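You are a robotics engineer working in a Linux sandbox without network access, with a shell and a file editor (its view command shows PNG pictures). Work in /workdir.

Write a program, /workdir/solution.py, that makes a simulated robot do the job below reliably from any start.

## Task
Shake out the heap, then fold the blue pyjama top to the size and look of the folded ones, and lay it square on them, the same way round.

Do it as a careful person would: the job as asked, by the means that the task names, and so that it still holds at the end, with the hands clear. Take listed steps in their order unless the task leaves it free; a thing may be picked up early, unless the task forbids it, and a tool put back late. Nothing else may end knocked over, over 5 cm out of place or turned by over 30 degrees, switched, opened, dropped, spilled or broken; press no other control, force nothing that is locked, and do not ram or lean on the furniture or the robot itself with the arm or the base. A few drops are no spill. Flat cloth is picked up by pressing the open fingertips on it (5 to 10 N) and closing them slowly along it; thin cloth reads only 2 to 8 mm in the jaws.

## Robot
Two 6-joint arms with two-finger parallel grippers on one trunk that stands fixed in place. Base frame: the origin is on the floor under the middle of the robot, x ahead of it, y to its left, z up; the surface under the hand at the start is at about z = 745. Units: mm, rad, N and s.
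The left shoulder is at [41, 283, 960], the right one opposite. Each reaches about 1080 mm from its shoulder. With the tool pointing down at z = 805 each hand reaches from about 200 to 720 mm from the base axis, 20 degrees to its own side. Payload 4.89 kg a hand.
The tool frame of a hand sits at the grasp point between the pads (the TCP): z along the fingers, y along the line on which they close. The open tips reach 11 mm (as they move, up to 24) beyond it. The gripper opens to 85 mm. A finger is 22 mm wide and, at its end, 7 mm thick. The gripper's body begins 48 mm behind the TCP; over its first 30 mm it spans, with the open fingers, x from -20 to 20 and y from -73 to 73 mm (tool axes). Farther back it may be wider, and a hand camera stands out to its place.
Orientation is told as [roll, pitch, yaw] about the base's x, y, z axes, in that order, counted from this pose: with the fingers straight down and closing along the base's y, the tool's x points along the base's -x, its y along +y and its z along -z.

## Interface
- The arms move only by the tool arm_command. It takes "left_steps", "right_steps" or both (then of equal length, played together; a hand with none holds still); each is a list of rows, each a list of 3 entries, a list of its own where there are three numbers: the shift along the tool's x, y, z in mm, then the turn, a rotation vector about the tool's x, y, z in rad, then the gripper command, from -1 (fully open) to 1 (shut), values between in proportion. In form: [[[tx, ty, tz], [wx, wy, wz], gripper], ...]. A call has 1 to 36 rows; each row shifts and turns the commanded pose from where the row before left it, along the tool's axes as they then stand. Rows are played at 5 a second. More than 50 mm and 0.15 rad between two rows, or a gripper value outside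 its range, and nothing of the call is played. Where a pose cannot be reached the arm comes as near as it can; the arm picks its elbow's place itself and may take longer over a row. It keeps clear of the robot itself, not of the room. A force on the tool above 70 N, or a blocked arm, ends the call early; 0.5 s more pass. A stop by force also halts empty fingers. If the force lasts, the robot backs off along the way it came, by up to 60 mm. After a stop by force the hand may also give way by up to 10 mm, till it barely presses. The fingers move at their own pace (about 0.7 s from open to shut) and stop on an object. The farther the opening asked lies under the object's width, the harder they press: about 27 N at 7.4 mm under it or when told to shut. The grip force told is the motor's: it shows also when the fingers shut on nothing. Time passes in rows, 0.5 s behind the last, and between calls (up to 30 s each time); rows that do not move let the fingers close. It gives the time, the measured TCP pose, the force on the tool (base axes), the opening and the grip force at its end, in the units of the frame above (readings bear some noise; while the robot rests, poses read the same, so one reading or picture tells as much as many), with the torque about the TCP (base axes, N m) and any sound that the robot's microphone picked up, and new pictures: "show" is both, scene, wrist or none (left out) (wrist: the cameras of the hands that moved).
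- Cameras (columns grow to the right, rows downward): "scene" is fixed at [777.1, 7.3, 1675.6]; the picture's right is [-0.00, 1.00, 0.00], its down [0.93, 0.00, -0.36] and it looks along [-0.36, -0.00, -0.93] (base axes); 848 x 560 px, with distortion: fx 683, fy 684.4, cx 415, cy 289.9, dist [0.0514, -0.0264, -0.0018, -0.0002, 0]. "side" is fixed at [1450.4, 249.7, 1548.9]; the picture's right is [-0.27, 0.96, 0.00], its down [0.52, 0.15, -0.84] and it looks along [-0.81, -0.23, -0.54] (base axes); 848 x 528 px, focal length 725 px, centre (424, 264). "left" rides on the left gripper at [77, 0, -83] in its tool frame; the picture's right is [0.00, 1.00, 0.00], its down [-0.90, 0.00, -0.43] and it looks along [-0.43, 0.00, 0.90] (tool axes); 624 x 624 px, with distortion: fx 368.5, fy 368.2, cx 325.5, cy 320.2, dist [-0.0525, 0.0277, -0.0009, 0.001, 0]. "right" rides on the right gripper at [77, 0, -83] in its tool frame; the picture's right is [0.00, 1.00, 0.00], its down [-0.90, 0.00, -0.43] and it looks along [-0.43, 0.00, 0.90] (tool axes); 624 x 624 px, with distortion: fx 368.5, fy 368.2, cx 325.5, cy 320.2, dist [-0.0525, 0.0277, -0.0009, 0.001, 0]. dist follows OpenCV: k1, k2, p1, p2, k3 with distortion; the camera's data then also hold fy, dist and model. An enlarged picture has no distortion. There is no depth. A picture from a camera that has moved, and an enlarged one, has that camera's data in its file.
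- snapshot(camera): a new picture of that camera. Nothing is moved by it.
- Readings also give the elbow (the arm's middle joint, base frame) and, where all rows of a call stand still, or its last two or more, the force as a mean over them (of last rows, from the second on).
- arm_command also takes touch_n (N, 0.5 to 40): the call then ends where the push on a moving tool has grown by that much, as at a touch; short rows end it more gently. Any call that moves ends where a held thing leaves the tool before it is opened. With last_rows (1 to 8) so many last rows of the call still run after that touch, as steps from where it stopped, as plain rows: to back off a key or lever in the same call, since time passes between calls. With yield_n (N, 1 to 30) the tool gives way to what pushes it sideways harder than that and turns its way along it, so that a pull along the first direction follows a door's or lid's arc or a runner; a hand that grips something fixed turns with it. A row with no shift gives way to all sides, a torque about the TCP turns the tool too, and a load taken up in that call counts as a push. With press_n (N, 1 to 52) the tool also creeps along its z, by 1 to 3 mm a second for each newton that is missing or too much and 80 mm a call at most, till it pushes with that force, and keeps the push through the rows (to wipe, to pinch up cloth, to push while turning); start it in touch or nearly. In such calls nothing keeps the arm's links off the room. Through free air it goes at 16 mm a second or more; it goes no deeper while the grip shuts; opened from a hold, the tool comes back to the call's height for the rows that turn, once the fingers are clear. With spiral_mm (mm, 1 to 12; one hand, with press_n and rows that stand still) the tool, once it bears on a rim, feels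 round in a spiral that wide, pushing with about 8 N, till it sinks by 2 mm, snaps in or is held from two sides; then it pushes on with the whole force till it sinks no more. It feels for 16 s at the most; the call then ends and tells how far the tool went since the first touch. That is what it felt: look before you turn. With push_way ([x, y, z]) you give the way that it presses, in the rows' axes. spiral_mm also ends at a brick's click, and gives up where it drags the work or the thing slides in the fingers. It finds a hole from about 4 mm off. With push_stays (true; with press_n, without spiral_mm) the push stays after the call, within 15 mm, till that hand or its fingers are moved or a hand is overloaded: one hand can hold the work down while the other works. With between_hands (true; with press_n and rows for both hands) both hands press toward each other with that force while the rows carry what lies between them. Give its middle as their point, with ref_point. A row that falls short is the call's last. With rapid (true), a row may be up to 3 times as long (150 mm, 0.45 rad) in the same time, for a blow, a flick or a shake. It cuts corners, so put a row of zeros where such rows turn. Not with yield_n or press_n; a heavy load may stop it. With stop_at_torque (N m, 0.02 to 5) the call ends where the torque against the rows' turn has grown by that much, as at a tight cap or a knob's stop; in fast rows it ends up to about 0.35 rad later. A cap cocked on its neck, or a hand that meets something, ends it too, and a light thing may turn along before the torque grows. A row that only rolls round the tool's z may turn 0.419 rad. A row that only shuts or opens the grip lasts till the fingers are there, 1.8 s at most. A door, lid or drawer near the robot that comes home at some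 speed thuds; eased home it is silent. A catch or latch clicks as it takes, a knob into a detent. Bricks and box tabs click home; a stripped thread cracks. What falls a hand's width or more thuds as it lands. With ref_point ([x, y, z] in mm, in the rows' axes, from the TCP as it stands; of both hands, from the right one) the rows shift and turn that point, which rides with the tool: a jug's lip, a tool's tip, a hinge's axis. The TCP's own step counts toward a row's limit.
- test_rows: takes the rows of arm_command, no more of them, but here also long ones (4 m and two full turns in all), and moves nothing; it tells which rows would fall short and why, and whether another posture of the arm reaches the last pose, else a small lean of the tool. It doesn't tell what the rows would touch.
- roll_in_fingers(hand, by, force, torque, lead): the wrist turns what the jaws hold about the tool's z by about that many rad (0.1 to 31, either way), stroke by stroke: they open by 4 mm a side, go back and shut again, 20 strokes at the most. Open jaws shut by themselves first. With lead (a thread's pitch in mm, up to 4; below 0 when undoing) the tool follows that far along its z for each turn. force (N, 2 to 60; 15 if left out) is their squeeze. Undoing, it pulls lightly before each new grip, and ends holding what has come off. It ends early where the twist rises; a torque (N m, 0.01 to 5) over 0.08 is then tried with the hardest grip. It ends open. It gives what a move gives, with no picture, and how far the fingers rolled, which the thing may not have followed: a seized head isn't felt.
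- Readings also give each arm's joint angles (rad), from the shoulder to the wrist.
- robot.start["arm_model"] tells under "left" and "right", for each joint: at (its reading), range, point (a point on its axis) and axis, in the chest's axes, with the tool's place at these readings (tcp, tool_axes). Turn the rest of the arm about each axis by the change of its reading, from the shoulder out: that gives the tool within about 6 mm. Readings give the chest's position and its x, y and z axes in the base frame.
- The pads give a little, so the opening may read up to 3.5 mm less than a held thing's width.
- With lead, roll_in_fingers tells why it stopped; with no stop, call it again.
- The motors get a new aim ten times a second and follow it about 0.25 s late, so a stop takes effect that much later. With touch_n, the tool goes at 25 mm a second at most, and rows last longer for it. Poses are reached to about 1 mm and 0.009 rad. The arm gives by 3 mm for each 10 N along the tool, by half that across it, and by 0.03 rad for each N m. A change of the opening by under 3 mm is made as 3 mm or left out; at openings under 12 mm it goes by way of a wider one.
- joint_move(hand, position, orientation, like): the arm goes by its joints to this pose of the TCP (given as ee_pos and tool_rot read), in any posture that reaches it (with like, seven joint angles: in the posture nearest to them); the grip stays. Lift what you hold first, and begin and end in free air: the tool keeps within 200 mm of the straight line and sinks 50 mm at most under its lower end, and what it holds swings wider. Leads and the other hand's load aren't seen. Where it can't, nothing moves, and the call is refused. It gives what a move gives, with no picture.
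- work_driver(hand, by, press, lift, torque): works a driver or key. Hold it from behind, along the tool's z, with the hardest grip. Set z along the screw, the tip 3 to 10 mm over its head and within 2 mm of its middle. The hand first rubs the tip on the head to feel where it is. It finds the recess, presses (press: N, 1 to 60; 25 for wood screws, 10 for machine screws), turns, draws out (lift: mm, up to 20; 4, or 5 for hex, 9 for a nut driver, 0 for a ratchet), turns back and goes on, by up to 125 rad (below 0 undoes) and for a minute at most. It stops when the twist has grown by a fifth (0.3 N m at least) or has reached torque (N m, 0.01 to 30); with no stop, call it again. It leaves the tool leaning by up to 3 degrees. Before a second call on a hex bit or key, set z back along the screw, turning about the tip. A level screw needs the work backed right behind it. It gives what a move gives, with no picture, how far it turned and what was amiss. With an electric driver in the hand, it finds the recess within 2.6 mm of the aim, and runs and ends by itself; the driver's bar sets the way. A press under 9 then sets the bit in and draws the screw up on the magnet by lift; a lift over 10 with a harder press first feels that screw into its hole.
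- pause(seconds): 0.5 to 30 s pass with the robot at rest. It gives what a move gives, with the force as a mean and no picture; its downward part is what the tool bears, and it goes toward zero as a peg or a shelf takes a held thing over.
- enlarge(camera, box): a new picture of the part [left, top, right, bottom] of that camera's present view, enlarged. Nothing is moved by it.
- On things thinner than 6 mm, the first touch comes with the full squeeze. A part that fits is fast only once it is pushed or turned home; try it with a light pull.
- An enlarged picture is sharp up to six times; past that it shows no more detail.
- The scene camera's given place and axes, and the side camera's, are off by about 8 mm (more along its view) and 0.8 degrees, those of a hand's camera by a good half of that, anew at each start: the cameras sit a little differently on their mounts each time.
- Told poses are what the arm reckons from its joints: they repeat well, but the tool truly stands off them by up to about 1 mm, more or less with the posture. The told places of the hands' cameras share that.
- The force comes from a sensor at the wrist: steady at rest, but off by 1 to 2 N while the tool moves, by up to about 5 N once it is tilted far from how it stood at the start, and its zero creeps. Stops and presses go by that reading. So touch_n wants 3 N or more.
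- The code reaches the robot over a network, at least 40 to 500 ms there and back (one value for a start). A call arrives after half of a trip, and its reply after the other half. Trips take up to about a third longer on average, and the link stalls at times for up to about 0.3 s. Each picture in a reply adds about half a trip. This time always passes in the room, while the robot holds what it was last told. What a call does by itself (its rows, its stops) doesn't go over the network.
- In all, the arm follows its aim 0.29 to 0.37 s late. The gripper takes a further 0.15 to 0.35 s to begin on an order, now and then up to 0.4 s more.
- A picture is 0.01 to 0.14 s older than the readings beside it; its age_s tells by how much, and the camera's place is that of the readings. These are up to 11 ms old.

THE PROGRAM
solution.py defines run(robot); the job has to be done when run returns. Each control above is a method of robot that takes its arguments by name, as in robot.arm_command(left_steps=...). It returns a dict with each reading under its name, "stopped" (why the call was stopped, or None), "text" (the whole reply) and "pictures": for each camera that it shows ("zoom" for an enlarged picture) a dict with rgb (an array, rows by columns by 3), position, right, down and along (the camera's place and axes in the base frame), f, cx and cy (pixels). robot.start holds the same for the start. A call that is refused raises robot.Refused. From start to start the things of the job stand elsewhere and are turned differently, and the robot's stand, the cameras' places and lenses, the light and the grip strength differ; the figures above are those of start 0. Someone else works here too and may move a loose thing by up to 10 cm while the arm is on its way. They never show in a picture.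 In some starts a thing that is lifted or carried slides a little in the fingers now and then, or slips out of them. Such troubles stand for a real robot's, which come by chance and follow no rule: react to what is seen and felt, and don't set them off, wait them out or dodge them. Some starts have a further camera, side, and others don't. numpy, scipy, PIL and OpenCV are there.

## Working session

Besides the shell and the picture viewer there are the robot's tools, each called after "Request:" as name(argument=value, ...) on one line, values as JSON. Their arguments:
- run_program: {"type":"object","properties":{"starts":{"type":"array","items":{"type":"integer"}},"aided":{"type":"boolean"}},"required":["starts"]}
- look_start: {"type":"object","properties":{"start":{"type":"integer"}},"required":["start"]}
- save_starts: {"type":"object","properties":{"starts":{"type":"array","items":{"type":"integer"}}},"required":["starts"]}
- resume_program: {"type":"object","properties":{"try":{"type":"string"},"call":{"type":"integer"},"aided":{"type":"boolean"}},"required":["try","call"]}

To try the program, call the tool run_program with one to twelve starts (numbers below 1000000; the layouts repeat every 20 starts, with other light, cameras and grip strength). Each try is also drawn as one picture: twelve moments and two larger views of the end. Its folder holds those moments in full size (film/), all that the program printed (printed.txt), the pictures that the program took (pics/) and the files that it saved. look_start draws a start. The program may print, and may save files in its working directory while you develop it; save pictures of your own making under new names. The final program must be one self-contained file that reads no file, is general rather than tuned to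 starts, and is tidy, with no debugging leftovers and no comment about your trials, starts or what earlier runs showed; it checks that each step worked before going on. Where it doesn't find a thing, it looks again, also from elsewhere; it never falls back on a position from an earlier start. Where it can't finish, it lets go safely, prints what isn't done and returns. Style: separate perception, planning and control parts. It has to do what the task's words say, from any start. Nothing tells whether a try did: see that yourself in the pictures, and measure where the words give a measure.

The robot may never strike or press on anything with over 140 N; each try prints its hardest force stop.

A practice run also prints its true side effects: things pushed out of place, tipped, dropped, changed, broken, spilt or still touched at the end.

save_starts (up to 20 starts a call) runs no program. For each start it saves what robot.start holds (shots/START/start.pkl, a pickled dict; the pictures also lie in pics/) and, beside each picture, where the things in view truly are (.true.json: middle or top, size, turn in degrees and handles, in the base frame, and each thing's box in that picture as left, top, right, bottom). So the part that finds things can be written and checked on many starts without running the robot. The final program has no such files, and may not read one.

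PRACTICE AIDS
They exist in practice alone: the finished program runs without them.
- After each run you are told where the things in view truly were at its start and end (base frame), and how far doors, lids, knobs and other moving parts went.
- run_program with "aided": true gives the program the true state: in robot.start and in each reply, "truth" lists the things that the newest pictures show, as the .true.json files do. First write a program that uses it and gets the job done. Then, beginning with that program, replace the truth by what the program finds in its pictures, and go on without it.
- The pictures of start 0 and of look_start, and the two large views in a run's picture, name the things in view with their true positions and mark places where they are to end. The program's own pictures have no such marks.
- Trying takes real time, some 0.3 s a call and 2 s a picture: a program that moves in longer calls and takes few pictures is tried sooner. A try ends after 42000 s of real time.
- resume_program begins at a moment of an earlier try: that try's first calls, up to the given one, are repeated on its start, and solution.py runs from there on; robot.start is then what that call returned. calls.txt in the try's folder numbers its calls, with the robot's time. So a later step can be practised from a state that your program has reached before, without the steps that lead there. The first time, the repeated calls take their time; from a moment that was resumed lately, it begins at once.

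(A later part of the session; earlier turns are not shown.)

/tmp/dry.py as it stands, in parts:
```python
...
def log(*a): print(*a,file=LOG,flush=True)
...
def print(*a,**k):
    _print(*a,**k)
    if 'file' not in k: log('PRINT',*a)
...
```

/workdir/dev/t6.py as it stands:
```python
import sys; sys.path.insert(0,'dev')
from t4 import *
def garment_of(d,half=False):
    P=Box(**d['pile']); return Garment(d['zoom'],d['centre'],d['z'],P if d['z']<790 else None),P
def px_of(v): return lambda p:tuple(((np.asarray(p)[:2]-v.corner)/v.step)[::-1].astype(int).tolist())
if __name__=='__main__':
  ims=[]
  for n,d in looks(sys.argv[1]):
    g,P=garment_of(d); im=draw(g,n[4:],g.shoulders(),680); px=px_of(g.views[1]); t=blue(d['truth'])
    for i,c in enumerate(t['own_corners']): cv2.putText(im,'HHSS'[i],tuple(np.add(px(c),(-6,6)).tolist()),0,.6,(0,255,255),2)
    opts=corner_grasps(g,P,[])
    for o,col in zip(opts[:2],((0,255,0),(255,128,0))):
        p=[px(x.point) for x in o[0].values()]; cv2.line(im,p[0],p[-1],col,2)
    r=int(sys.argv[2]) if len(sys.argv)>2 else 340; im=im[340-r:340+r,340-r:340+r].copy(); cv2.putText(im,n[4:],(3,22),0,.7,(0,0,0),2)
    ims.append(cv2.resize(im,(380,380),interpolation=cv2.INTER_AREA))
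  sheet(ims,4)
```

```bash
cd /workdir; ls runs | grep 013; for k in 186 196 162 170 163; do echo "== $k"; ls runs/013_start$k 2>/dev/null | head -20 | xargs; tail -4 runs/013_start$k/log.txt 2>/dev/null | cut -c1-220; done; for k in 187 176; do echo "== $k"; grep -B3 -A1 'broke' runs/013_start$k/log.txt | cut -c1-200; done
```

```text
013_start162
013_start163
013_start168
013_start170
013_start173
013_start176
013_start181
013_start186
013_start187
013_start193
013_start196
013_start198
== 186
01_survey.pkl 02_pile.pkl 03_look.pkl log.txt pics printed.txt solution.py
   t 23.9 127 8 l:[756, -106, 827] F[0.2, 0.2, 0.1] w38.0 f0.0 r:[718, -312, 827] F[-0.2, 0.3, 0.7] w38.0 f0.0 
   t 26.8 291 11 touch_n l:[756, -107, 778] F[0.4, 0.3, 0.9] w38.0 f0.0 r:[719, -311, 777] F[-0.1, 0.0, 0.7] w38.0 f0.2 
   t 28.0 401 3 press_n l:[756, -107, 773] F[-0.4, 0.4, 5.7] w38.4 f0.4 r:[719, -311, 772] F[-0.1, 1.1, 0.3] w38.0 f0.2 
   t 29.3 529 3 press_n l:[756, -107, 772] F[-0.9, 0.1, 7.1] w38.4 f1.0 r:[719, -311, 770] F[-0.5, 1.4, 6.9] w38.0 f1.1 
== 196
01_survey.pkl 02_pile.pkl 03_look.pkl log.txt pics printed.txt solution.py
   t 24.6 126 8 l:[785, -138, 827] F[-0.8, -0.8, 0.4] w37.9 f0.1 r:[750, -346, 827] F[-0.4, -0.1, 0.7] w37.9 f0.1 
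   t 27.5 282 11 touch_n l:[785, -139, 778] F[-0.2, -0.2, 1.5] w37.9 f0.0 r:[750, -345, 778] F[0.1, 0.1, 0.6] w37.9 f0.0 
   t 28.8 404 3 press_n l:[785, -140, 773] F[-0.2, 0.0, 2.9] w37.9 f0.3 r:[750, -345, 770] F[-0.2, 0.3, 2.6] w37.9 f0.5 
   t 30.2 545 3 press_n l:[786, -140, 772] F[-0.3, 0.0, 5.4] w38.4 f0.8 r:[750, -345, 770] F[-0.8, 0.1, 6.3] w38.4 f0.8 
== 162
01_survey.pkl 02_pile.pkl 03_look.pkl log.txt pics printed.txt solution.py
TAKE {'left': ([754, -107], 73, -17, [0, 0]), 'right': ([716, -311], -120, -15, [0, 0])}
   t 26.6 140 8 l:[753, -107, 827] F[0.5, 0.5, 0.0] w37.6 f0.1 r:[715, -312, 827] F[-0.2, 0.0, -0.2] w38.1 f0.0 
   t 29.6 322 11 touch_n l:[754, -108, 778] F[0.5, 0.2, 0.3] w37.6 f0.1 r:[716, -310, 778] F[-0.4, 0.2, -0.4] w38.1 f0.1 
   t 31.1 464 3 press_n l:[754, -108, 772] F[-0.4, 0.7, 5.0] w37.6 f0.5 r:[716, -310, 771] F[-0.7, -0.1, 4.5] w38.1 f0.0 
== 170
01_survey.pkl 02_pile.pkl 03_look.pkl log.txt pics printed.txt solution.py
   t 25.0 146 8 l:[685, -177, 826] F[0.2, 0.1, -0.3] w38.0 f0.1 r:[646, -382, 827] F[-0.1, -0.1, 0.0] w38.0 f0.1 
   t 27.9 359 11 touch_n l:[684, -178, 778] F[0.5, -0.1, 0.5] w38.0 f0.2 r:[645, -382, 777] F[-0.3, -0.1, 0.6] w38.0 f0.0 
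   t 29.1 477 3 press_n l:[684, -178, 773] F[-0.4, 1.0, 5.1] w38.4 f0.3 r:[645, -382, 771] F[0.0, 0.4, 2.3] w38.0 f0.6 
   t 30.4 599 3 press_n l:[684, -178, 772] F[-0.4, 0.8, 6.7] w38.4 f0.7 r:[645, -381, 770] F[-0.8, 0.0, 7.0] w38.0 f0.6 
== 163
01_survey.pkl 02_pile.pkl 03_look.pkl log.txt pics printed.txt solution.py
   t 30.6 233 12 l:[798, -143, 827] F[-0.2, -0.1, 1.0] w38.0 f0.0 r:[673, -272, 827] F[-0.1, -0.4, -0.4] w38.0 f0.1 
   t 33.8 540 11 touch_n l:[799, -141, 781] F[0.3, -0.1, 0.7] w38.0 f0.2 r:[675, -272, 783] F[-1.1, -0.5, 3.1] w38.0 f0.3 stopped in row 11 (right hand): the force on the tool changed by as much as was asked; the
   t 35.3 705 3 press_n l:[798, -142, 774] F[0.2, 0.1, 4.1] w38.3 f0.6 r:[675, -273, 782] F[-0.8, 0.1, 5.2] w38.0 f0.8 
   t 36.8 874 3 press_n l:[798, -142, 773] F[0.3, -0.2, 6.6] w38.3 f1.4 r:[675, -273, 781] F[-1.4, 0.0, 5.8] w38.0 f0.1 
== 187
   t 31.6 503 3 press_n l:[756, -112, 772] F[-0.5, 0.1, 4.5] w38.4 f0.4 r:[721, -314, 774] F[0.0, 0.1, 2.3] w37.7 f0.1 
   t 33.0 655 3 press_n l:[757, -112, 771] F[-0.8, 0.5, 7.0] w38.4 f0.8 r:[721, -314, 772] F[-0.7, 0.1, 5.7] w37.7 f0.1 
   t 40.4 1347 2 press_n l:[756, -113, 774] F[0.3, -0.1, 1.6] w3.1 f15.1 r:[721, -314, 775] F[0.6, 0.9, 2.6] w5.4 f24.0 
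PRINT Looking again, as a move was refused: the controller broke the call off; the robot may have moved
STEP set_down []
--
   t 57.0 1700 11 touch_n l:[753, -112, 778] F[0.0, -0.3, 0.6] w38.4 f0.0 r:[759, -315, 778] F[-0.1, -0.5, 2.0] w38.4 f0.0 
   t 58.4 1786 3 press_n l:[753, -112, 772] F[-0.1, 0.1, 5.3] w38.4 f0.7 r:[759, -315, 777] F[-0.5, -0.4, 4.9] w38.4 f0.6 
   t 70.4 2444 2 press_n l:[753, -112, 774] F[-0.2, -0.3, 1.5] w4.1 f36.9 r:[760, -314, 773] F[0.4, 0.2, 2.3] w4.1 f5.8 
PRINT Looking again, as a move was refused: the controller broke the call off; the robot may have moved
STEP set_down []
== 176
   t 34.2 563 3 press_n l:[752, -145, 774] F[0.0, -0.1, 3.6] w38.0 f0.3 r:[750, -344, 771] F[-1.6, -0.4, 3.9] w38.0 f0.3 
   t 35.7 708 3 press_n l:[752, -145, 774] F[-0.4, 0.7, 6.3] w38.4 f0.3 r:[750, -343, 771] F[-1.2, -0.9, 7.6] w38.4 f1.3 
   t 44.3 1400 2 press_n l:[752, -146, 774] F[-0.7, -0.2, 2.3] w3.9 f32.6 r:[751, -343, 773] F[-0.5, -0.6, 2.6] w3.2 f32.7 
PRINT Looking again, as a move was refused: the controller broke the call off; the robot may have moved
STEP set_down []
```

```bash
cd /workdir; cat > dev/slow.py <<'E'
"the longest calls in real time"
import sys,glob,re
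for f in sorted(glob.glob(f'runs/{sys.argv[1]}_*/log.txt')):
    prev=(0,0); out=[]; step=''
    for l in open(f):
        if l.startswith('STEP'): step=l.split()[1]
        if l.startswith('   t ') :
            w=l.split(); t,r=float(w[1]),int(w[2]); out.append((r-prev[1],round(t-prev[0],1),w[3],w[4][:7],t)); prev=(t,r)
    print(f.split('/')[1],prev,sorted(out)[::-1][:4])
E
python3 dev/slow.py 013; python3 dev/slow.py 012
```

```text
013_start162 (31.1, 464) [(182, 3.0, '11', 'touch_n', 29.6), (142, 1.5, '3', 'press_n', 31.1), (25, 3.9, '8', 'l:[492,', 8.9), (21, 3.8, '13', 'l:[582,', 12.7)]
013_start163 (36.8, 874) [(307, 3.2, '11', 'touch_n', 33.8), (169, 1.5, '3', 'press_n', 36.8), (165, 1.5, '3', 'press_n', 35.3), (99, 5.3, '12', 'l:[798,', 30.6)]
013_start168 (222.1, 6784) [(405, 2.9, '2', 'press_n', 33.2), (297, 5.9, '24', 'l:[850,', 219.1), (293, 5.0, '26', 'touch_n', 41.3), (263, 6.6, '2', 'press_n', 107.4)]
013_start170 (30.4, 599) [(213, 2.9, '11', 'touch_n', 27.9), (122, 1.3, '3', 'press_n', 30.4), (118, 1.2, '3', 'press_n', 29.1), (26, 3.9, '9', 'l:[391,', 8.9)]
013_start173 (237.2, 6555) [(412, 4.0, '2', 'press_n', 45.3), (308, 6.8, '2', 'press_n', 139.6), (308, 6.2, '26', 'l:[552,', 185.9), (303, 7.2, '2', 'press_n', 95.0)]
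013_start176 (214.2, 6013) [(692, 8.6, '2', 'press_n', 44.3), (301, 6.3, '27', 'l:[643,', 200.2), (294, 7.5, '2', 'press_n', 115.3), (293, 6.9, '2', 'press_n', 159.4)]
013_start181 (229.3, 6795) [(464, 6.7, '2', 'press_n', 180.0), (320, 5.9, '25', 'l:[1053', 48.2), (307, 2.4, '2', 'press_n', 32.2), (297, 6.7, '2', 'press_n', 74.2)]
013_start186 (29.3, 529) [(164, 2.9, '11', 'touch_n', 26.8), (128, 1.3, '3', 'press_n', 29.3), (110, 1.2, '3', 'press_n', 28.0), (22, 3.5, '13', 'l:[606,', 11.7)]
013_start187 (236.0, 6827) [(692, 7.4, '2', 'press_n', 40.4), (658, 12.0, '2', 'press_n', 70.4), (406, 6.7, '2', 'press_n', 95.0), (362, 7.0, '2', 'press_n', 218.4)]
013_start193 (218.3, 6246) [(401, 7.0, '2', 'press_n', 169.6), (372, 3.4, '2', 'press_n', 38.3), (342, 7.0, '2', 'press_n', 82.3), (307, 5.2, '26', 'touch_n', 46.8)]
013_start196 (30.2, 545) [(156, 2.9, '11', 'touch_n', 27.5), (141, 1.4, '3', 'press_n', 30.2), (122, 1.3, '3', 'press_n', 28.8), (19, 3.7, '13', 'l:[645,', 12.0)]
013_start198 (245.9, 6652) [(345, 7.6, '28', 'l:[872,', 59.5), (343, 2.8, '2', 'press_n', 39.7), (292, 6.9, '2', 'press_n', 92.6), (289, 3.1, '11', 'touch_n', 34.0)]
012_start120 (151.8, 4241) [(307, 6.4, '2', 'press_n', 102.0), (270, 4.6, '19', 'l:[519,', 144.1), (238, 5.1, '27', 'touch_n', 35.3), (232, 5.3, '22', 'l:[1006', 75.5)]
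012_start122 (164.3, 4832) [(458, 7.0, '2', 'press_n', 33.8), (410, 6.6, '29', 'l:[556,', 151.8), (290, 6.4, '2', 'press_n', 111.1), (263, 4.2, '16', 'l:[1044', 49.0)]
012_start132 (231.5, 5860) [(380, 7.1, '2', 'press_n', 171.1), (350, 6.6, '2', 'press_n', 81.6), (338, 6.8, '2', 'press_n', 127.3), (309, 6.2, '21', 'l:[992,', 50.3)]
012_start134 (194.3, 4885) [(394, 6.9, '2', 'press_n', 173.5), (341, 7.2, '2', 'press_n', 86.1), (332, 6.5, '27', 'l:[534,', 180.0), (285, 6.9, '2', 'press_n', 130.1)]
012_start136 (160.0, 4663) [(414, 6.7, '2', 'press_n', 30.6), (401, 7.0, '28', 'l:[663,', 147.9), (356, 5.8, '25', 'l:[1078', 46.9), (340, 6.9, '2', 'press_n', 72.9)]
012_start138 (205.5, 5845) [(508, 7.0, '29', 'l:[879,', 56.0), (449, 10.9, '2', 'press_n', 186.9), (360, 7.4, '2', 'press_n', 90.1), (344, 6.7, '28', 'l:[869,', 148.6)]
012_start141 (192.8, 5141) [(425, 7.0, '2', 'press_n', 41.0), (353, 6.8, '24', 'l:[1063', 61.0), (286, 7.2, '26', 'l:[1039', 104.6), (279, 6.8, '2', 'press_n', 136.8)]
012_start144 (167.3, 4613) [(381, 6.3, '28', 'l:[592,', 155.4), (352, 5.4, '18', 'l:[1068', 46.7), (344, 6.7, '2', 'press_n', 74.0), (298, 6.5, '2', 'press_n', 115.8)]
012_start153 (212.1, 5959) [(462, 6.5, '2', 'press_n', 153.6), (425, 6.7, '2', 'press_n', 33.6), (336, 6.9, '2', 'press_n', 112.7), (316, 4.9, '16', 'l:[1042', 49.0)]
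012_start155 (166.0, 4791) [(443, 10.7, '2', 'press_n', 114.4), (434, 6.6, '24', 'l:[1063', 47.4), (423, 6.8, '2', 'press_n', 30.0), (268, 6.2, '25', 'l:[1073', 84.5)]
012_start157 (252.7, 6712) [(459, 6.6, '28', 'l:[883,', 46.2), (363, 6.7, '2', 'press_n', 75.0), (311, 3.7, '2', 'press_n', 31.2), (284, 6.9, '2', 'press_n', 118.4)]
012_start159 (198.2, 5320) [(332, 7.0, '2', 'press_n', 67.8), (278, 6.8, '2', 'press_n', 109.5), (261, 6.0, '24', 'l:[967,', 157.9), (251, 3.4, '2', 'press_n', 26.6)]
```

```bash
cd /workdir; for k in 181 193 187 198 173 176 168; do echo "== $k"; grep -E '^(STEP (take|fold)|PRINT|HALF|VERD|[0-9]+_(look|half|stack|survey))' runs/013_start$k/log.txt | sed 's/np.float64//g; s/np\.//g' | cut -c1-190; done; python3 dev/t7.py '013_*/*half.pkl' 3 && cp /tmp/m.png /tmp/half.png; python3 dev/t7.py '013_*/*stack.pkl' 5
```

```text
== 181
01_survey table ([972, -103], (45.0), 786, 1104, 745) pile ([586, -42], (33.4), 214, 180, 781) heap [742, -210] offsets [[-0.8, -0.2], [5.7, 3.8]]
03_look open 0.19 shoulders None print None neck None
04_look open 0.64 shoulders None print None neck None
05_look open 0.82 shoulders ([713, 312], -42, False_, (4.7)) print None neck None
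STEP fold_bottom []
06_half open 0.44 shoulders None print ([899, 93], 126) neck 0.95
HALF fold 207 collar -13 hem 13 slope -0.01 False
07_stack open 0.26 shoulders None print ([500, -90], 31) neck 1.0
VERDICT None
PRINT Looking again, as test
STEP take_off_pile []
08_stack open 0.26 shoulders None print ([500, -90], 31) neck 1.0
09_look open 0.48 shoulders None print None neck None
PRINT Not done: the top is neither folded nor laid on the pile.
== 193
01_survey table ([919, -194], (45.0), 786, 1050, 745) pile ([537, -101], (50.7), 215, 178, 780) heap [704, -316] offsets [[-1.3, 3.3], [6.6, -1.8]]
03_look open 0.19 shoulders None print None neck None
04_look open 0.67 shoulders None print ([1183, 9], -174) neck 0.0
05_look open 0.85 shoulders ([685, 220], -45, False_, (3.0)) print None neck None
STEP fold_bottom []
06_half open 0.44 shoulders None print ([820, 114], 133) neck 1.0
HALF fold 202 collar -13 hem 5 slope -0.06 False
07_stack open 0.25 shoulders None print ([464, -172], 47) neck 1.0
VERDICT None
PRINT Looking again, as test
STEP take_off_pile []
08_stack open 0.25 shoulders None print ([464, -172], 47) neck 1.0
PRINT Not done: the top is neither folded nor laid on the pile.
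== 187
01_survey table ([977, -103], (45.0), 792, 1098, 745) pile ([568, 42], (58.2), 214, 182, 779) heap [736, -217] offsets [[1.1, -4.4], [3.4, -0.4]]
03_look open 0.19 shoulders None print None neck None
PRINT Looking again, as a move was refused: the controller broke the call off; the robot may have moved
04_look open 0.19 shoulders None print None neck None
PRINT Looking again, as a move was refused: the controller broke the call off; the robot may have moved
05_look open 0.20 shoulders None print None neck None
06_look open 0.57 shoulders None print None neck None
07_look open 0.81 shoulders ([725, -197], 14, True_, (3.2)) print ([694, -205], 14) neck 0.97
STEP fold_bottom []
08_half open 0.45 shoulders ([778, -250], 56, True_, (4.5)) print ([753, -278], 58) neck 1.0
HALF fold 218 collar 6 hem 52 slope 0.00 True
09_stack open 0.23 shoulders None print ([508, -53], 58) neck 0.97
VERDICT None
PRINT Looking again, as test
PRINT Not done: the folded top lies on the pile, but test.
== 198
01_survey table ([1006, -136], (45.0), 798, 1008, 745) pile ([598, -27], (52.1), 218, 181, 780) heap [807, -279] offsets [[-1.2, 7.0], [-2.6, 3.6]]
03_look open 0.18 shoulders None print None neck None
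04_look open 0.52 shoulders ([752, -228], 42, False_, (9.0)) print None neck None
05_look open 0.68 shoulders None print None neck None
06_look open 0.77 shoulders None print ([1095, -148], -152) neck 0.27
07_look open 0.83 shoulders None print None neck None
PRINT Not done: the heap isn't shaken out, and the top is neither folded nor laid on the pile.
== 173
01_survey table ([924, -194], (45.0), 792, 1044, 745) pile ([538, -102], (50.7), 214, 176, 782) heap [708, -318] offsets [[2.0, 2.9], [5.2, -2.9]]
03_look open 0.19 shoulders None print None neck None
04_look open 0.68 shoulders None print ([1185, 35], -174) neck 0.0
05_look open 0.83 shoulders ([693, 220], -40, False_, (5.7)) print None neck None
STEP fold_bottom []
06_half open 0.40 shoulders None print ([844, 109], 137) neck 0.92
HALF fold 216 collar -13 hem 33 slope 0.04 False
07_stack open 0.27 shoulders None print ([469, -178], 52) neck 1.0
VERDICT it sticks out over the pile
PRINT Looking again, as test
STEP take_off_pile []
08_stack open 0.27 shoulders None print ([469, -178], 52) neck 1.0
PRINT Not done: the top is neither folded nor laid on the pile.
== 176
01_survey table ([996, -113], (45.0), 804, 1056, 745) pile ([609, -46], (34.9), 217, 180, 780) heap [782, -245] offsets [[-0.1, -1.5], [-5.1, -1.8]]
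03_look open 0.20 shoulders None print None neck None
PRINT Looking again, as a move was refused: the controller broke the call off; the robot may have moved
04_look open 0.20 shoulders None print None neck None
05_look open 0.67 shoulders None print None neck None
06_look open 0.86 shoulders ([728, 323], -44, False_, (3.0)) print None neck None
STEP fold_bottom []
07_half open 0.42 shoulders None print ([858, 153], 131) neck 1.0
HALF fold 211 collar -13 hem 23 slope -0.09 False
08_stack open 0.26 shoulders None print ([529, -101], 38) neck 0.95
VERDICT None
PRINT Looking again, as test
PRINT Not done: the folded top lies on the pile, but test.
== 168
01_survey table ([958, -156], (45.0), 786, 1050, 745) pile ([569, -14], (52.2), 210, 176, 782) heap [734, -290] offsets [[6.7, -1.7], [0.7, -0.2]]
03_look open 0.18 shoulders None print None neck None
04_look open 0.57 shoulders None print None neck None
05_look open 0.79 shoulders ([732, -289], 24, True_, (1.7)) print ([700, -305], 25) neck 1.0
STEP fold_bottom []
06_half open 0.40 shoulders ([773, 8], 31, True_, (7.8)) print ([738, -9], 34) neck 0.98
HALF fold 220 collar 6 hem 56 slope 0.05 True
07_stack open 0.23 shoulders None print ([505, -101], 54) neck 0.92
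VERDICT None
PRINT Looking again, as test
STEP take_off_pile []
08_stack open 0.23 shoulders None print ([505, -101], 54) neck 0.97
09_look open 0.35 shoulders None print None neck None
PRINT Not done: the top is neither folded nor laid on the pile.
013_start168/06_half corners [[183, -177], [219, 147], [55, 144], [37, -136]] neck [23.  4.] top 783.0 c [125.  -0.] 0.42
013_start173/06_half corners [[23, 140], [18, -148], [203, -160], [211, 147]] neck [29.  6.] top 788.0 c [113.  -4.] 0.43
013_start176/07_half corners [[-12, 100], [48, -183], [211, -165], [184, 162]] neck [29.  8.] top 784.0 c [110.  -6.] 0.44
013_start181/06_half corners [[5, -156], [163, -181], [169, 180], [13, 145]] neck [28.  5.] top 788.0 c [101.  -2.] 0.48
013_start187/08_half corners [[45, -159], [174, -195], [182, 190], [88, 191]] neck [20.  1.] top 780.0 c [120.  -8.] 0.49
013_start193/06_half corners [[-16, 132], [16, -179], [197, -163], [166, 182]] neck [22.  5.] top 792.0 c [101.  -4.] 0.48
013_start168/07_stack corners [[-80, -99], [110, -70], [113, 82], [-75, 88]] neck [-88.  -5.] top 843.0 c [19. -2.] 0.26 ('print', array([-104.,   -5.]), 1.7, 'out', np.float64(15.0), 'pile', array([ 2., -2.]), np.float64(-0.0))
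013_start168/08_stack corners [[-80, -99], [110, -70], [113, 82], [-75, 88]] neck [-88.  -5.] top 843.0 c [19. -2.] 0.26 ('print', array([-104.,   -5.]), 1.7, 'out', np.float64(16.0), 'pile', array([ 2., -2.]), np.float64(-0.0))
013_start173/07_stack corners [[-95, -85], [151, -88], [119, 81], [-87, 79]] neck [-114.    6.] top 835.0 c [44. -7.] 0.32 ('print', array([-100.,    3.]), 1.6, 'out', np.float64(27.0), 'pile', array([2., 1.]), np.float64(0.3))
013_start173/08_stack corners [[-95, -85], [151, -88], [119, 81], [-87, 79]] neck [-114.    6.] top 835.0 c [44. -7.] 0.32 ('print', array([-100.,    3.]), 1.6, 'out', np.float64(27.0), 'pile', array([2., 1.]), np.float64(0.3))
013_start176/08_stack corners [[127, -83], [105, 82], [-90, 95], [-85, -90]] neck [-107.   -2.] top 821.0 c [16. -1.] 0.28 ('print', array([-94.,   3.]), 2.8, 'out', np.float64(20.0), 'pile', array([4., 1.]), np.float64(-0.2))
013_start181/07_stack corners [[103, -84], [111, 89], [-93, 82], [-96, -88]] neck [-115.   -1.] top 824.0 c [12. -2.] 0.29 ('print', array([-93.,   6.]), -1.7, 'out', np.float64(16.0), 'pile', array([ 3., -1.]), np.float64(0.0))
013_start181/08_stack corners [[103, -84], [111, 89], [-93, 82], [-96, -88]] neck [-115.   -1.] top 824.0 c [12. -2.] 0.29 ('print', array([-93.,   6.]), -1.7, 'out', np.float64(16.0), 'pile', array([ 3., -1.]), np.float64(0.0))
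013_start187/09_stack corners [[-110, -70], [114, -61], [104, 82], [-87, 85]] neck [-91.   1.] top 828.0 c [8. 5.] 0.26 ('print', array([-108.,   -1.]), 0.8, 'out', np.float64(7.0), 'pile', array([4., 1.]), np.float64(1.6))
013_start193/07_stack corners [[-102, -87], [103, -79], [101, 79], [-107, 85]] neck [-119.    5.] top 830.0 c [0. 0.] 0.28 ('print', array([-98.,  12.]), -3.2, 'out', np.float64(12.0), 'pile', array([1., 1.]), np.float64(0.5))
013_start193/08_stack corners [[-102, -87], [103, -79], [101, 79], [-107, 85]] neck [-119.    5.] top 830.0 c [0. 0.] 0.28 ('print', array([-98.,  12.]), -3.1, 'out', np.float64(13.0), 'pile', array([1., 1.]), np.float64(0.5))
```

```bash
cd /workdir; ls; wc -l src/*.py; cat src/50_control.py
```

```text
dev
old
pics
runs
shots
solution.py
src
start0
   78 src/10_base.py
  112 src/20_see.py
  164 src/22_find.py
  231 src/24_garment.py
  196 src/30_motion.py
  297 src/40_plan.py
  151 src/50_control.py
   94 src/60_eyes.py
  208 src/70_job.py
 1531 total


# ---------------------------------------------------------------------------
# Control: the hands
# ---------------------------------------------------------------------------

FULL_OPENING, PINCH_OPENING, RELEASE_OPENING = 85.0, 38.0, 30.0
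PINCH_FORCE = 7.0
HOLDING_WIDTH = 1.2         # the jaws read less than this when they are empty


class Hands:
    """Moves the arms and keeps the newest readings."""

    def __init__(self, robot):
        self.robot = robot
        self.reading = robot.start
        self.pile = None
        self.opening = dict.fromkeys(HANDS, PINCH_OPENING)

    def force(self, hand):
        return np.array(self.reading[hand + "_ft_force"], float)

    def pose(self, hand):
        rotation = Rotation.from_euler("xyz", self.reading[hand + "_tool_rot"]).as_matrix() @ FINGERS_DOWN
        return np.array(self.reading[hand + "_ee_pos"], float), rotation

    def aims(self):
        return {hand: aim_of(*self.pose(hand)) for hand in HANDS}

    def holding(self):
        return [hand for hand in HANDS if self.opening[hand] == 0 and self.reading[hand + "_grip_width"] > HOLDING_WIDTH]

    def hold(self):
        return Hold.of(self.aims(), self.holding())

    def plan(self, waypoints, start=None):
        return plan_route(start or self.aims(), waypoints, self.pile)

    def first_route(self, paths, trouble):
        for path in paths:
            route = self.plan(path)
            if route:
                return route
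        raise Setback(trouble)

    def row(self, hand, shift=(0, 0, 0), turn=(0, 0, 0), opening=None):
        opening = self.opening[hand] if opening is None else opening
        return [list(map(float, shift)), list(map(float, turn)), float(1 - 2 * opening / FULL_OPENING)]

    def rows(self, hand, poses):
        return [self.row(hand, axes.T @ (next_tcp - tcp), Rotation.from_matrix(axes.T @ next_axes).as_rotvec())
                for (tcp, axes), (next_tcp, next_axes) in zip([self.pose(hand)] + poses, poses)]

    def command(self, rows, **options):
        held = self.holding()
        try:
            self.reading = self.robot.arm_command(**{hand + "_steps": steps for hand, steps in rows.items()}, **options)
        except self.robot.Refused as refusal:
            self.reading = self.robot.pause(seconds=0.5)
            raise Setback("a move was refused: %s" % refusal) from refusal
        if self.holding() != held and "press_n" not in options:
            raise Setback("the cloth slipped from the fingers")
        if self.reading["stopped"] and "touch_n" not in options:
            raise Setback("a move ended early: %s" % self.reading["stopped"])

    def play(self, poses, hands, **options):
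        rows = {hand: self.rows(hand, [pair[hand] for pair in poses]) for hand in hands}
        if any(length(shift) > 50 or length(turn) > 0.15 for steps in rows.values() for shift, turn, _ in steps):
            options["rapid"] = True
        self.command(rows, **options)

    def follow(self, route, shift=ROW_SHIFT, rest=0):
        hands = [hand for hand in HANDS if route[-1][hand] is not route[0][hand]]
        poses = sample_route(route, shift)
        poses += poses[-1:] * rest
        for first in range(0, len(poses), 36):
            self.play(poses[first:first + 36], hands)
        for hand in hands:
            if length(self.pose(hand)[0] - poses[-1][hand][0]) > 15:
                raise Setback("the %s arm fell short of its goal" % hand)

    def move(self, waypoints, **options):
        self.follow(self.first_route([waypoints], "no clear way for the arms"), **options)

    def travel(self, paths):
        """Take the empty hands along the first path that works, by way of the sides if need be."""
        paths = list(paths)
        detours = [[], [PARKED]] + [[{hand: PARKED[hand]} for hand in order] for order in permutations(HANDS)]
        self.follow(self.first_route((way + path for way in detours for path in paths), "no clear way for the arms"), rest=1)

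    def feel(self, route, hands, force):
        """Follow a short route slowly, until a hand meets a force."""
        self.play(sample_route(route, 5.0)[:36], hands, touch_n=force)

    def pinch(self, route, hands):
        """Sink along the route, press the open fingertips on the cloth and close them slowly along it."""
        unloaded = {hand: self.force(hand)[2] for hand in hands}
        self.feel(route, hands, 4.0)
        down = np.mean([self.pose(hand)[1].T @ -UP for hand in hands], axis=0)
        press = {"press_n": PINCH_FORCE + float(np.clip(np.mean(list(unloaded.values())), -3, 3)),
                 "push_way": (down / length(down)).tolist()}
        for _ in range(5):
            self.command({hand: [self.row(hand)] * 3 for hand in hands}, **press)
            if all(self.force(hand)[2] - unloaded[hand] > 0.55 * PINCH_FORCE for hand in hands):
                break
        self.opening.update(dict.fromkeys(hands, 0.0))
        self.command({hand: [self.row(hand, opening=PINCH_OPENING / 2), self.row(hand)] for hand in hands}, **press)

    def pull_taut(self, limit):
        """Draw the hands apart until the cloth between them is straight; returns the hold with a little slack."""
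        hold = self.hold()
        route = self.plan([replace(hold, span=limit).at(hold.centre, self.aims()["left"].point[2])])
        if route and limit > hold.span + 5:
            self.feel(route, HANDS, 3.0)
        hold = self.hold()
        return replace(hold, span=hold.span - 14)

    def shake(self, hold, strokes):
        """Jerk the hanging cloth up and down."""
        hands = self.holding()
        z = self.aims()[hands[0]].point[2]
        route = self.first_route(([hold.at(hold.centre, z + rise)] for rise in (110, 70)), "no room to shake the cloth")
        high = {hand: pose_of(route[-1][hand]) for hand in hands}
        low = {hand: (tcp - (route[-1][hand].point[2] - z) * UP, axes) for hand, (tcp, axes) in high.items()}
        self.play([high, high, low, low] * strokes, hands)

    def let_go(self, hands=HANDS):
        """Open the fingers, draw them back off the cloth and lift them."""
        self.opening.update(dict.fromkeys(hands, RELEASE_OPENING))
        self.command({hand: [self.row(hand)] for hand in hands})
        self.command({hand: [self.row(hand, (0, 0, -22))] * 2 + [self.row(hand, self.pose(hand)[1].T @ UP * 30)] * 2
                      for hand in hands})

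    def reach_for(self, grasps, turn=0.0, onward=None):
        """A route down to the grasps that allows a turn and the onward path after it, or None."""
        aside = [{hand: PARKED[hand]} for hand in HANDS if hand not in grasps]
        for yaws in grasp_yaws(grasps, turn, self.pile)[:12]:
            *above, down = approach(grasps, yaws)
            route = self.plan(aside + above)
            descent = route and self.plan([down], route[-1])
            if descent and (onward is None or self.plan(onward(Hold.of(descent[-1], grasps)), descent[-1])):
                return route, descent
        return None

    def take(self, grasps, routes):
        """Pinch the cloth; returns the hands that came up empty."""
        self.opening.update(dict.fromkeys(grasps, PINCH_OPENING))
        self.follow(routes[0], rest=1)
        self.pinch(routes[1], list(grasps))
        return [hand for hand in grasps if hand not in self.holding()]
```

```bash
cd /workdir; cat src/70_job.py
```

```text
# ---------------------------------------------------------------------------
# The job
# ---------------------------------------------------------------------------

MOST_ROUNDS, MOST_STACKINGS, TIME_LIMIT = 18, 3, 750.0
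OPEN_ENOUGH = 0.77


def stack_fault(stack, top, pile):
    """What is wrong with the folded top on the pile, or None. Top is what it was like before the last fold."""
    front = stack.front
    if front is None or front.neckline < 0.78:
        return "its collar and front don't lie smooth on top"
    ends = pile.local(front.frame.point(np.array([top.collar, top.fold]), 0.0))
    if np.abs(ends - [(-pile.length / 2 - 3, 0), (pile.length / 2 + 3, 0)]).max() > 19:
        return "it doesn't lie square on the pile"
    if pile.distance(front.outline).max() > 21:
        return "it sticks out over the pile"
    return None


class Job:
    def __init__(self, robot):
        self.hands = Hands(robot)
        self.eyes = Eyes(self.hands)
        self.place, self.radius = None, 180.0       # where the top is expected, and how far it may spread
        self.spreadings = self.stackings = 0
        self.most_open = self.length_trim = 0.0
        self.on_pile = False
        self.last_held, self.repeats, self.missed = [], 0, []
        self.undone = "the heap isn't shaken out, and the top is neither folded nor laid on the pile"

    def work(self):
        for _ in range(MOST_ROUNDS):
            try:
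                self.advance()
            except Setback as trouble:
                print("Looking again, as", trouble)
                self.set_down()
            if self.undone is None or self.stackings == MOST_STACKINGS or self.hands.reading["time_s"] > TIME_LIMIT:
                return

    def advance(self):
        """Look at how things lie, and do the next step that this allows."""
        if self.hands.pile is None:
            self.place = self.eyes.survey()
        if self.on_pile:
            return self.take_off_pile()
        self.eyes.check_pile()
        garment = self.eyes.find_garment(self.place, self.radius)
        if garment is None:
            self.on_pile = True
            raise Setback("the top doesn't lie loose on the table")
        self.place, self.most_open = garment.centre, max(self.most_open, garment.openness)
        shoulders = garment.shoulders() if self.spreadings else None
        for grasps in self.shoulder_options(shoulders):
            if self.most_open < OPEN_ENOUGH - 0.02 * max(self.spreadings - 3, 0):
                if self.take(grasps):
                    return self.spread(SHOULDER_DROP + 20, BODY_WIDTH - 30, None)
            elif self.fold_bottom(grasps, shoulders):
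                return self.stack(self.check_fold(shoulders.face_up))
        shunned = [(place, 35.0 * (1 + self.repeats)) for place in self.last_held] + [(place, 90.0) for place in self.missed]
        for grasps, hem in corner_grasps(garment, self.hands.pile, shunned)[:30]:
            if self.take(grasps):
                return self.spread(HEM_DROP, SHOULDER_SPAN, 320.0) if hem else self.spread(None, BODY_WIDTH - 30, 460.0)
        raise Setback("the arms can't get at the cloth")

    def take(self, grasps, turn=None, onward=None):
        """Pinch the cloth; False if the arms can't get at these grasps or can't go on from there."""
        routes = self.hands.reach_for(grasps, 90 - bar_of(grasps) if turn is None else turn, onward)
        if routes is None:
            return False
        empty = self.hands.take(grasps, routes)
        if empty:
            self.missed += [grasps[hand].point for hand in empty]
            raise Setback("a pinch came up empty")
        again = all(any(length(grasp.point - place) < 60 for place in self.last_held) for grasp in grasps.values())
        self.repeats = self.repeats + 1 if again else 0
        return True

    def shoulder_options(self, shoulders):
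        for grasps in shoulder_grasps(shoulders.frame, *SHOULDER_PINCH) if shoulders else []:
            misses = sum(length(grasp.point - place) < 15 for grasp in grasps.values() for place in self.missed)
            if clear_of(self.hands.pile, grasps) and misses < 2:
                yield grasps

    def take_off_pile(self):
        """Lift the top off the pile again, by its collar if that shows, and lay it out."""
        pile = self.hands.pile
        self.on_pile = False
        front = self.eyes.see_stack().front
        options = shoulder_grasps(front.frame, 32.0, 62.0, pile.top + 12) if front else []
        options += [{hand: Grasp(pile.origin, pile.axis, 90, pile.top + 12)} for hand in HANDS]
        if not any(self.take(grasps) for grasps in options):
            raise Setback("the arms can't get at the cloth on the pile")
        self.undone = "the top is neither folded nor laid on the pile"
        self.spread(HEM_DROP, BODY_WIDTH - 30, None)

    def spread(self, drop, low_span, widest):
        """Lift what the hands hold, stretch it up to the widest span, shake it and lay it out flat."""
        hands, table, pile = self.hands, self.eyes.table, self.hands.pile
        hold = hands.hold()
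        hands.move(lifting_path(hold, hanging_place(table, pile), (drop or 370) + 25))
        hold = hands.pull_taut(widest) if widest and len(hold.yaws) == 2 else hands.hold()
        hands.shake(hold, 1 if drop else 2)
        self.lay_out(hold, drop or np.clip(0.8 * FLAT_AREA / max(hold.span, 1), 320, 410), low_span)
        self.spreadings += 1

    def lay_out(self, hold, drop, low_span):
        paths = spreading_paths(hold, drop, low_span, self.eyes.table, self.hands.pile)
        route = self.hands.first_route(paths, "there is no room to lay the cloth out")
        self.hands.follow(route, shift=42)
        ends = [Hold.of(station, hold.yaws).centre for station in route if station[next(iter(hold.yaws))].point[2] > TABLE_Z + drop - 40]
        self.release((ends[-1] + self.hands.hold().centre) / 2, WIDE_VIEW)

    def release(self, place, radius):
        holding, aims = self.hands.holding(), self.hands.aims()
        self.place, self.radius = place, radius
        self.last_held, self.missed = [aims[hand].point[:2] for hand in holding], []
        self.hands.let_go(holding)

    def folded_size(self):
        """The length that the top is to get, and how far from its middle the sides are folded."""
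        return self.hands.pile.length + 7, self.hands.pile.width / 2 - 2.5

    def can_stack(self, top):
        """Whether the arms could go on from a half folded top, even if it came to lie a little off."""
        pile, half_width = self.hands.pile, self.folded_size()[1]
        for error in (-15.0, 15.0):
            off = replace(top, frame=Frame(top.frame.point(error, 0.0), top.frame.axis))
            path = partial(stacking_path, top=off, half_width=half_width, pile=pile)
            if not any(self.hands.reach_for(grasps, wrap(pile.axis - top.frame.axis), path)
                       for grasps in islice(side_grasps(off, half_width, pile), 1)):
                return False
        return True

    def fold_bottom(self, grasps, shoulders):
        """Lift the top by its shoulders and lay it down with its bottom folded under; False if the arms can't."""
        hands, table, pile = self.hands, self.eyes.table, self.hands.pile
        facing = shoulders.facing(bar_of(grasps))
        lifting_place = (self.place + hanging_place(table, pile)) / 2
        places = bottom_fold_places(facing, self.folded_size()[0] + self.length_trim, table, pile)
        for top in islice(filter(self.can_stack, places), 4):
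            path = partial(bottom_fold_path, top=top, facing=facing, lifting_place=lifting_place)
            if self.take(grasps, wrap(top.frame.axis + 90 * facing - 90) + 90 - bar_of(grasps), path):
                self.undone = "the top is neither folded nor laid on the pile"
                waypoints = path(hands.hold())
                hands.move(waypoints[:3], rest=2)
                hands.move(waypoints[3:], shift=32)
                self.release(top.frame.point(0.4 * top.fold, 0.0), 210.0)
                return True
        return False

    def check_fold(self, pinched_in_front):
        """The half folded top, if it is fit to go on with."""
        self.eyes.check_pile()
        garment = self.eyes.find_garment(self.place, self.radius, TABLE_Z + 16)
        if garment is None:
            raise Setback("the top isn't where it was folded")
        self.place, top = garment.centre, measure_half_fold(garment, pinched_in_front)
        excess = top.fold - top.collar - self.folded_size()[0]
        if abs(excess) > 16:
            self.length_trim = np.clip(self.length_trim - 0.6 * excess, -15, 15)
            raise Setback("the folded length is off by %d mm" % excess)
        return top

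    def stack(self, top):
        """Fold the sides under while laying the top on the pile."""
        hands, pile, half_width = self.hands, self.hands.pile, self.folded_size()[1]
        path = partial(stacking_path, top=top, half_width=half_width, pile=pile)
        if not any(self.take(grasps, wrap(pile.axis - top.frame.axis), path) for grasps in side_grasps(top, half_width, pile)):
            raise Setback("the arms can't get at the folded top's side")
        waypoints = path(hands.hold())
        hands.move(waypoints[:3], shift=38, rest=2)
        hands.move(waypoints[3:], shift=30)
        self.on_pile, self.stackings = True, self.stackings + 1
        self.release(pile.origin, WIDE_VIEW)
        fault = stack_fault(self.eyes.see_stack(), top, pile)
        self.undone = fault and "the folded top lies on the pile, but " + fault
        if fault:
            raise Setback(fault)

    def set_down(self):
        """Leave on the table whatever the hands still hold, and get them clear of it."""
        hands = self.hands
        try:
            holding = hands.holding()
            if any(hands.aims()[hand].point[2] > hands.pile.top + 60 for hand in holding):
                if len(holding) == 1:
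                    hands.let_go([OTHER[holding[0]]])
                    hands.travel([[{OTHER[holding[0]]: PARKED[OTHER[holding[0]]]}]])
                self.lay_out(hands.hold(), 410.0, BODY_WIDTH - 30)
        except Setback as trouble:
            print("Letting go here, as", trouble)
        try:
            low = [hand for hand in HANDS if hands.opening[hand] == 0 or hands.aims()[hand].point[2] < HOVER_Z + 40]
            if low:
                hands.let_go(low)
        except Setback as trouble:
            print("The hands aren't clear, as", trouble)


def run(robot):
    job = Job(robot)
    job.work()
    print("Not done: %s." % job.undone if job.undone else "The top lies folded on the pile.")
```

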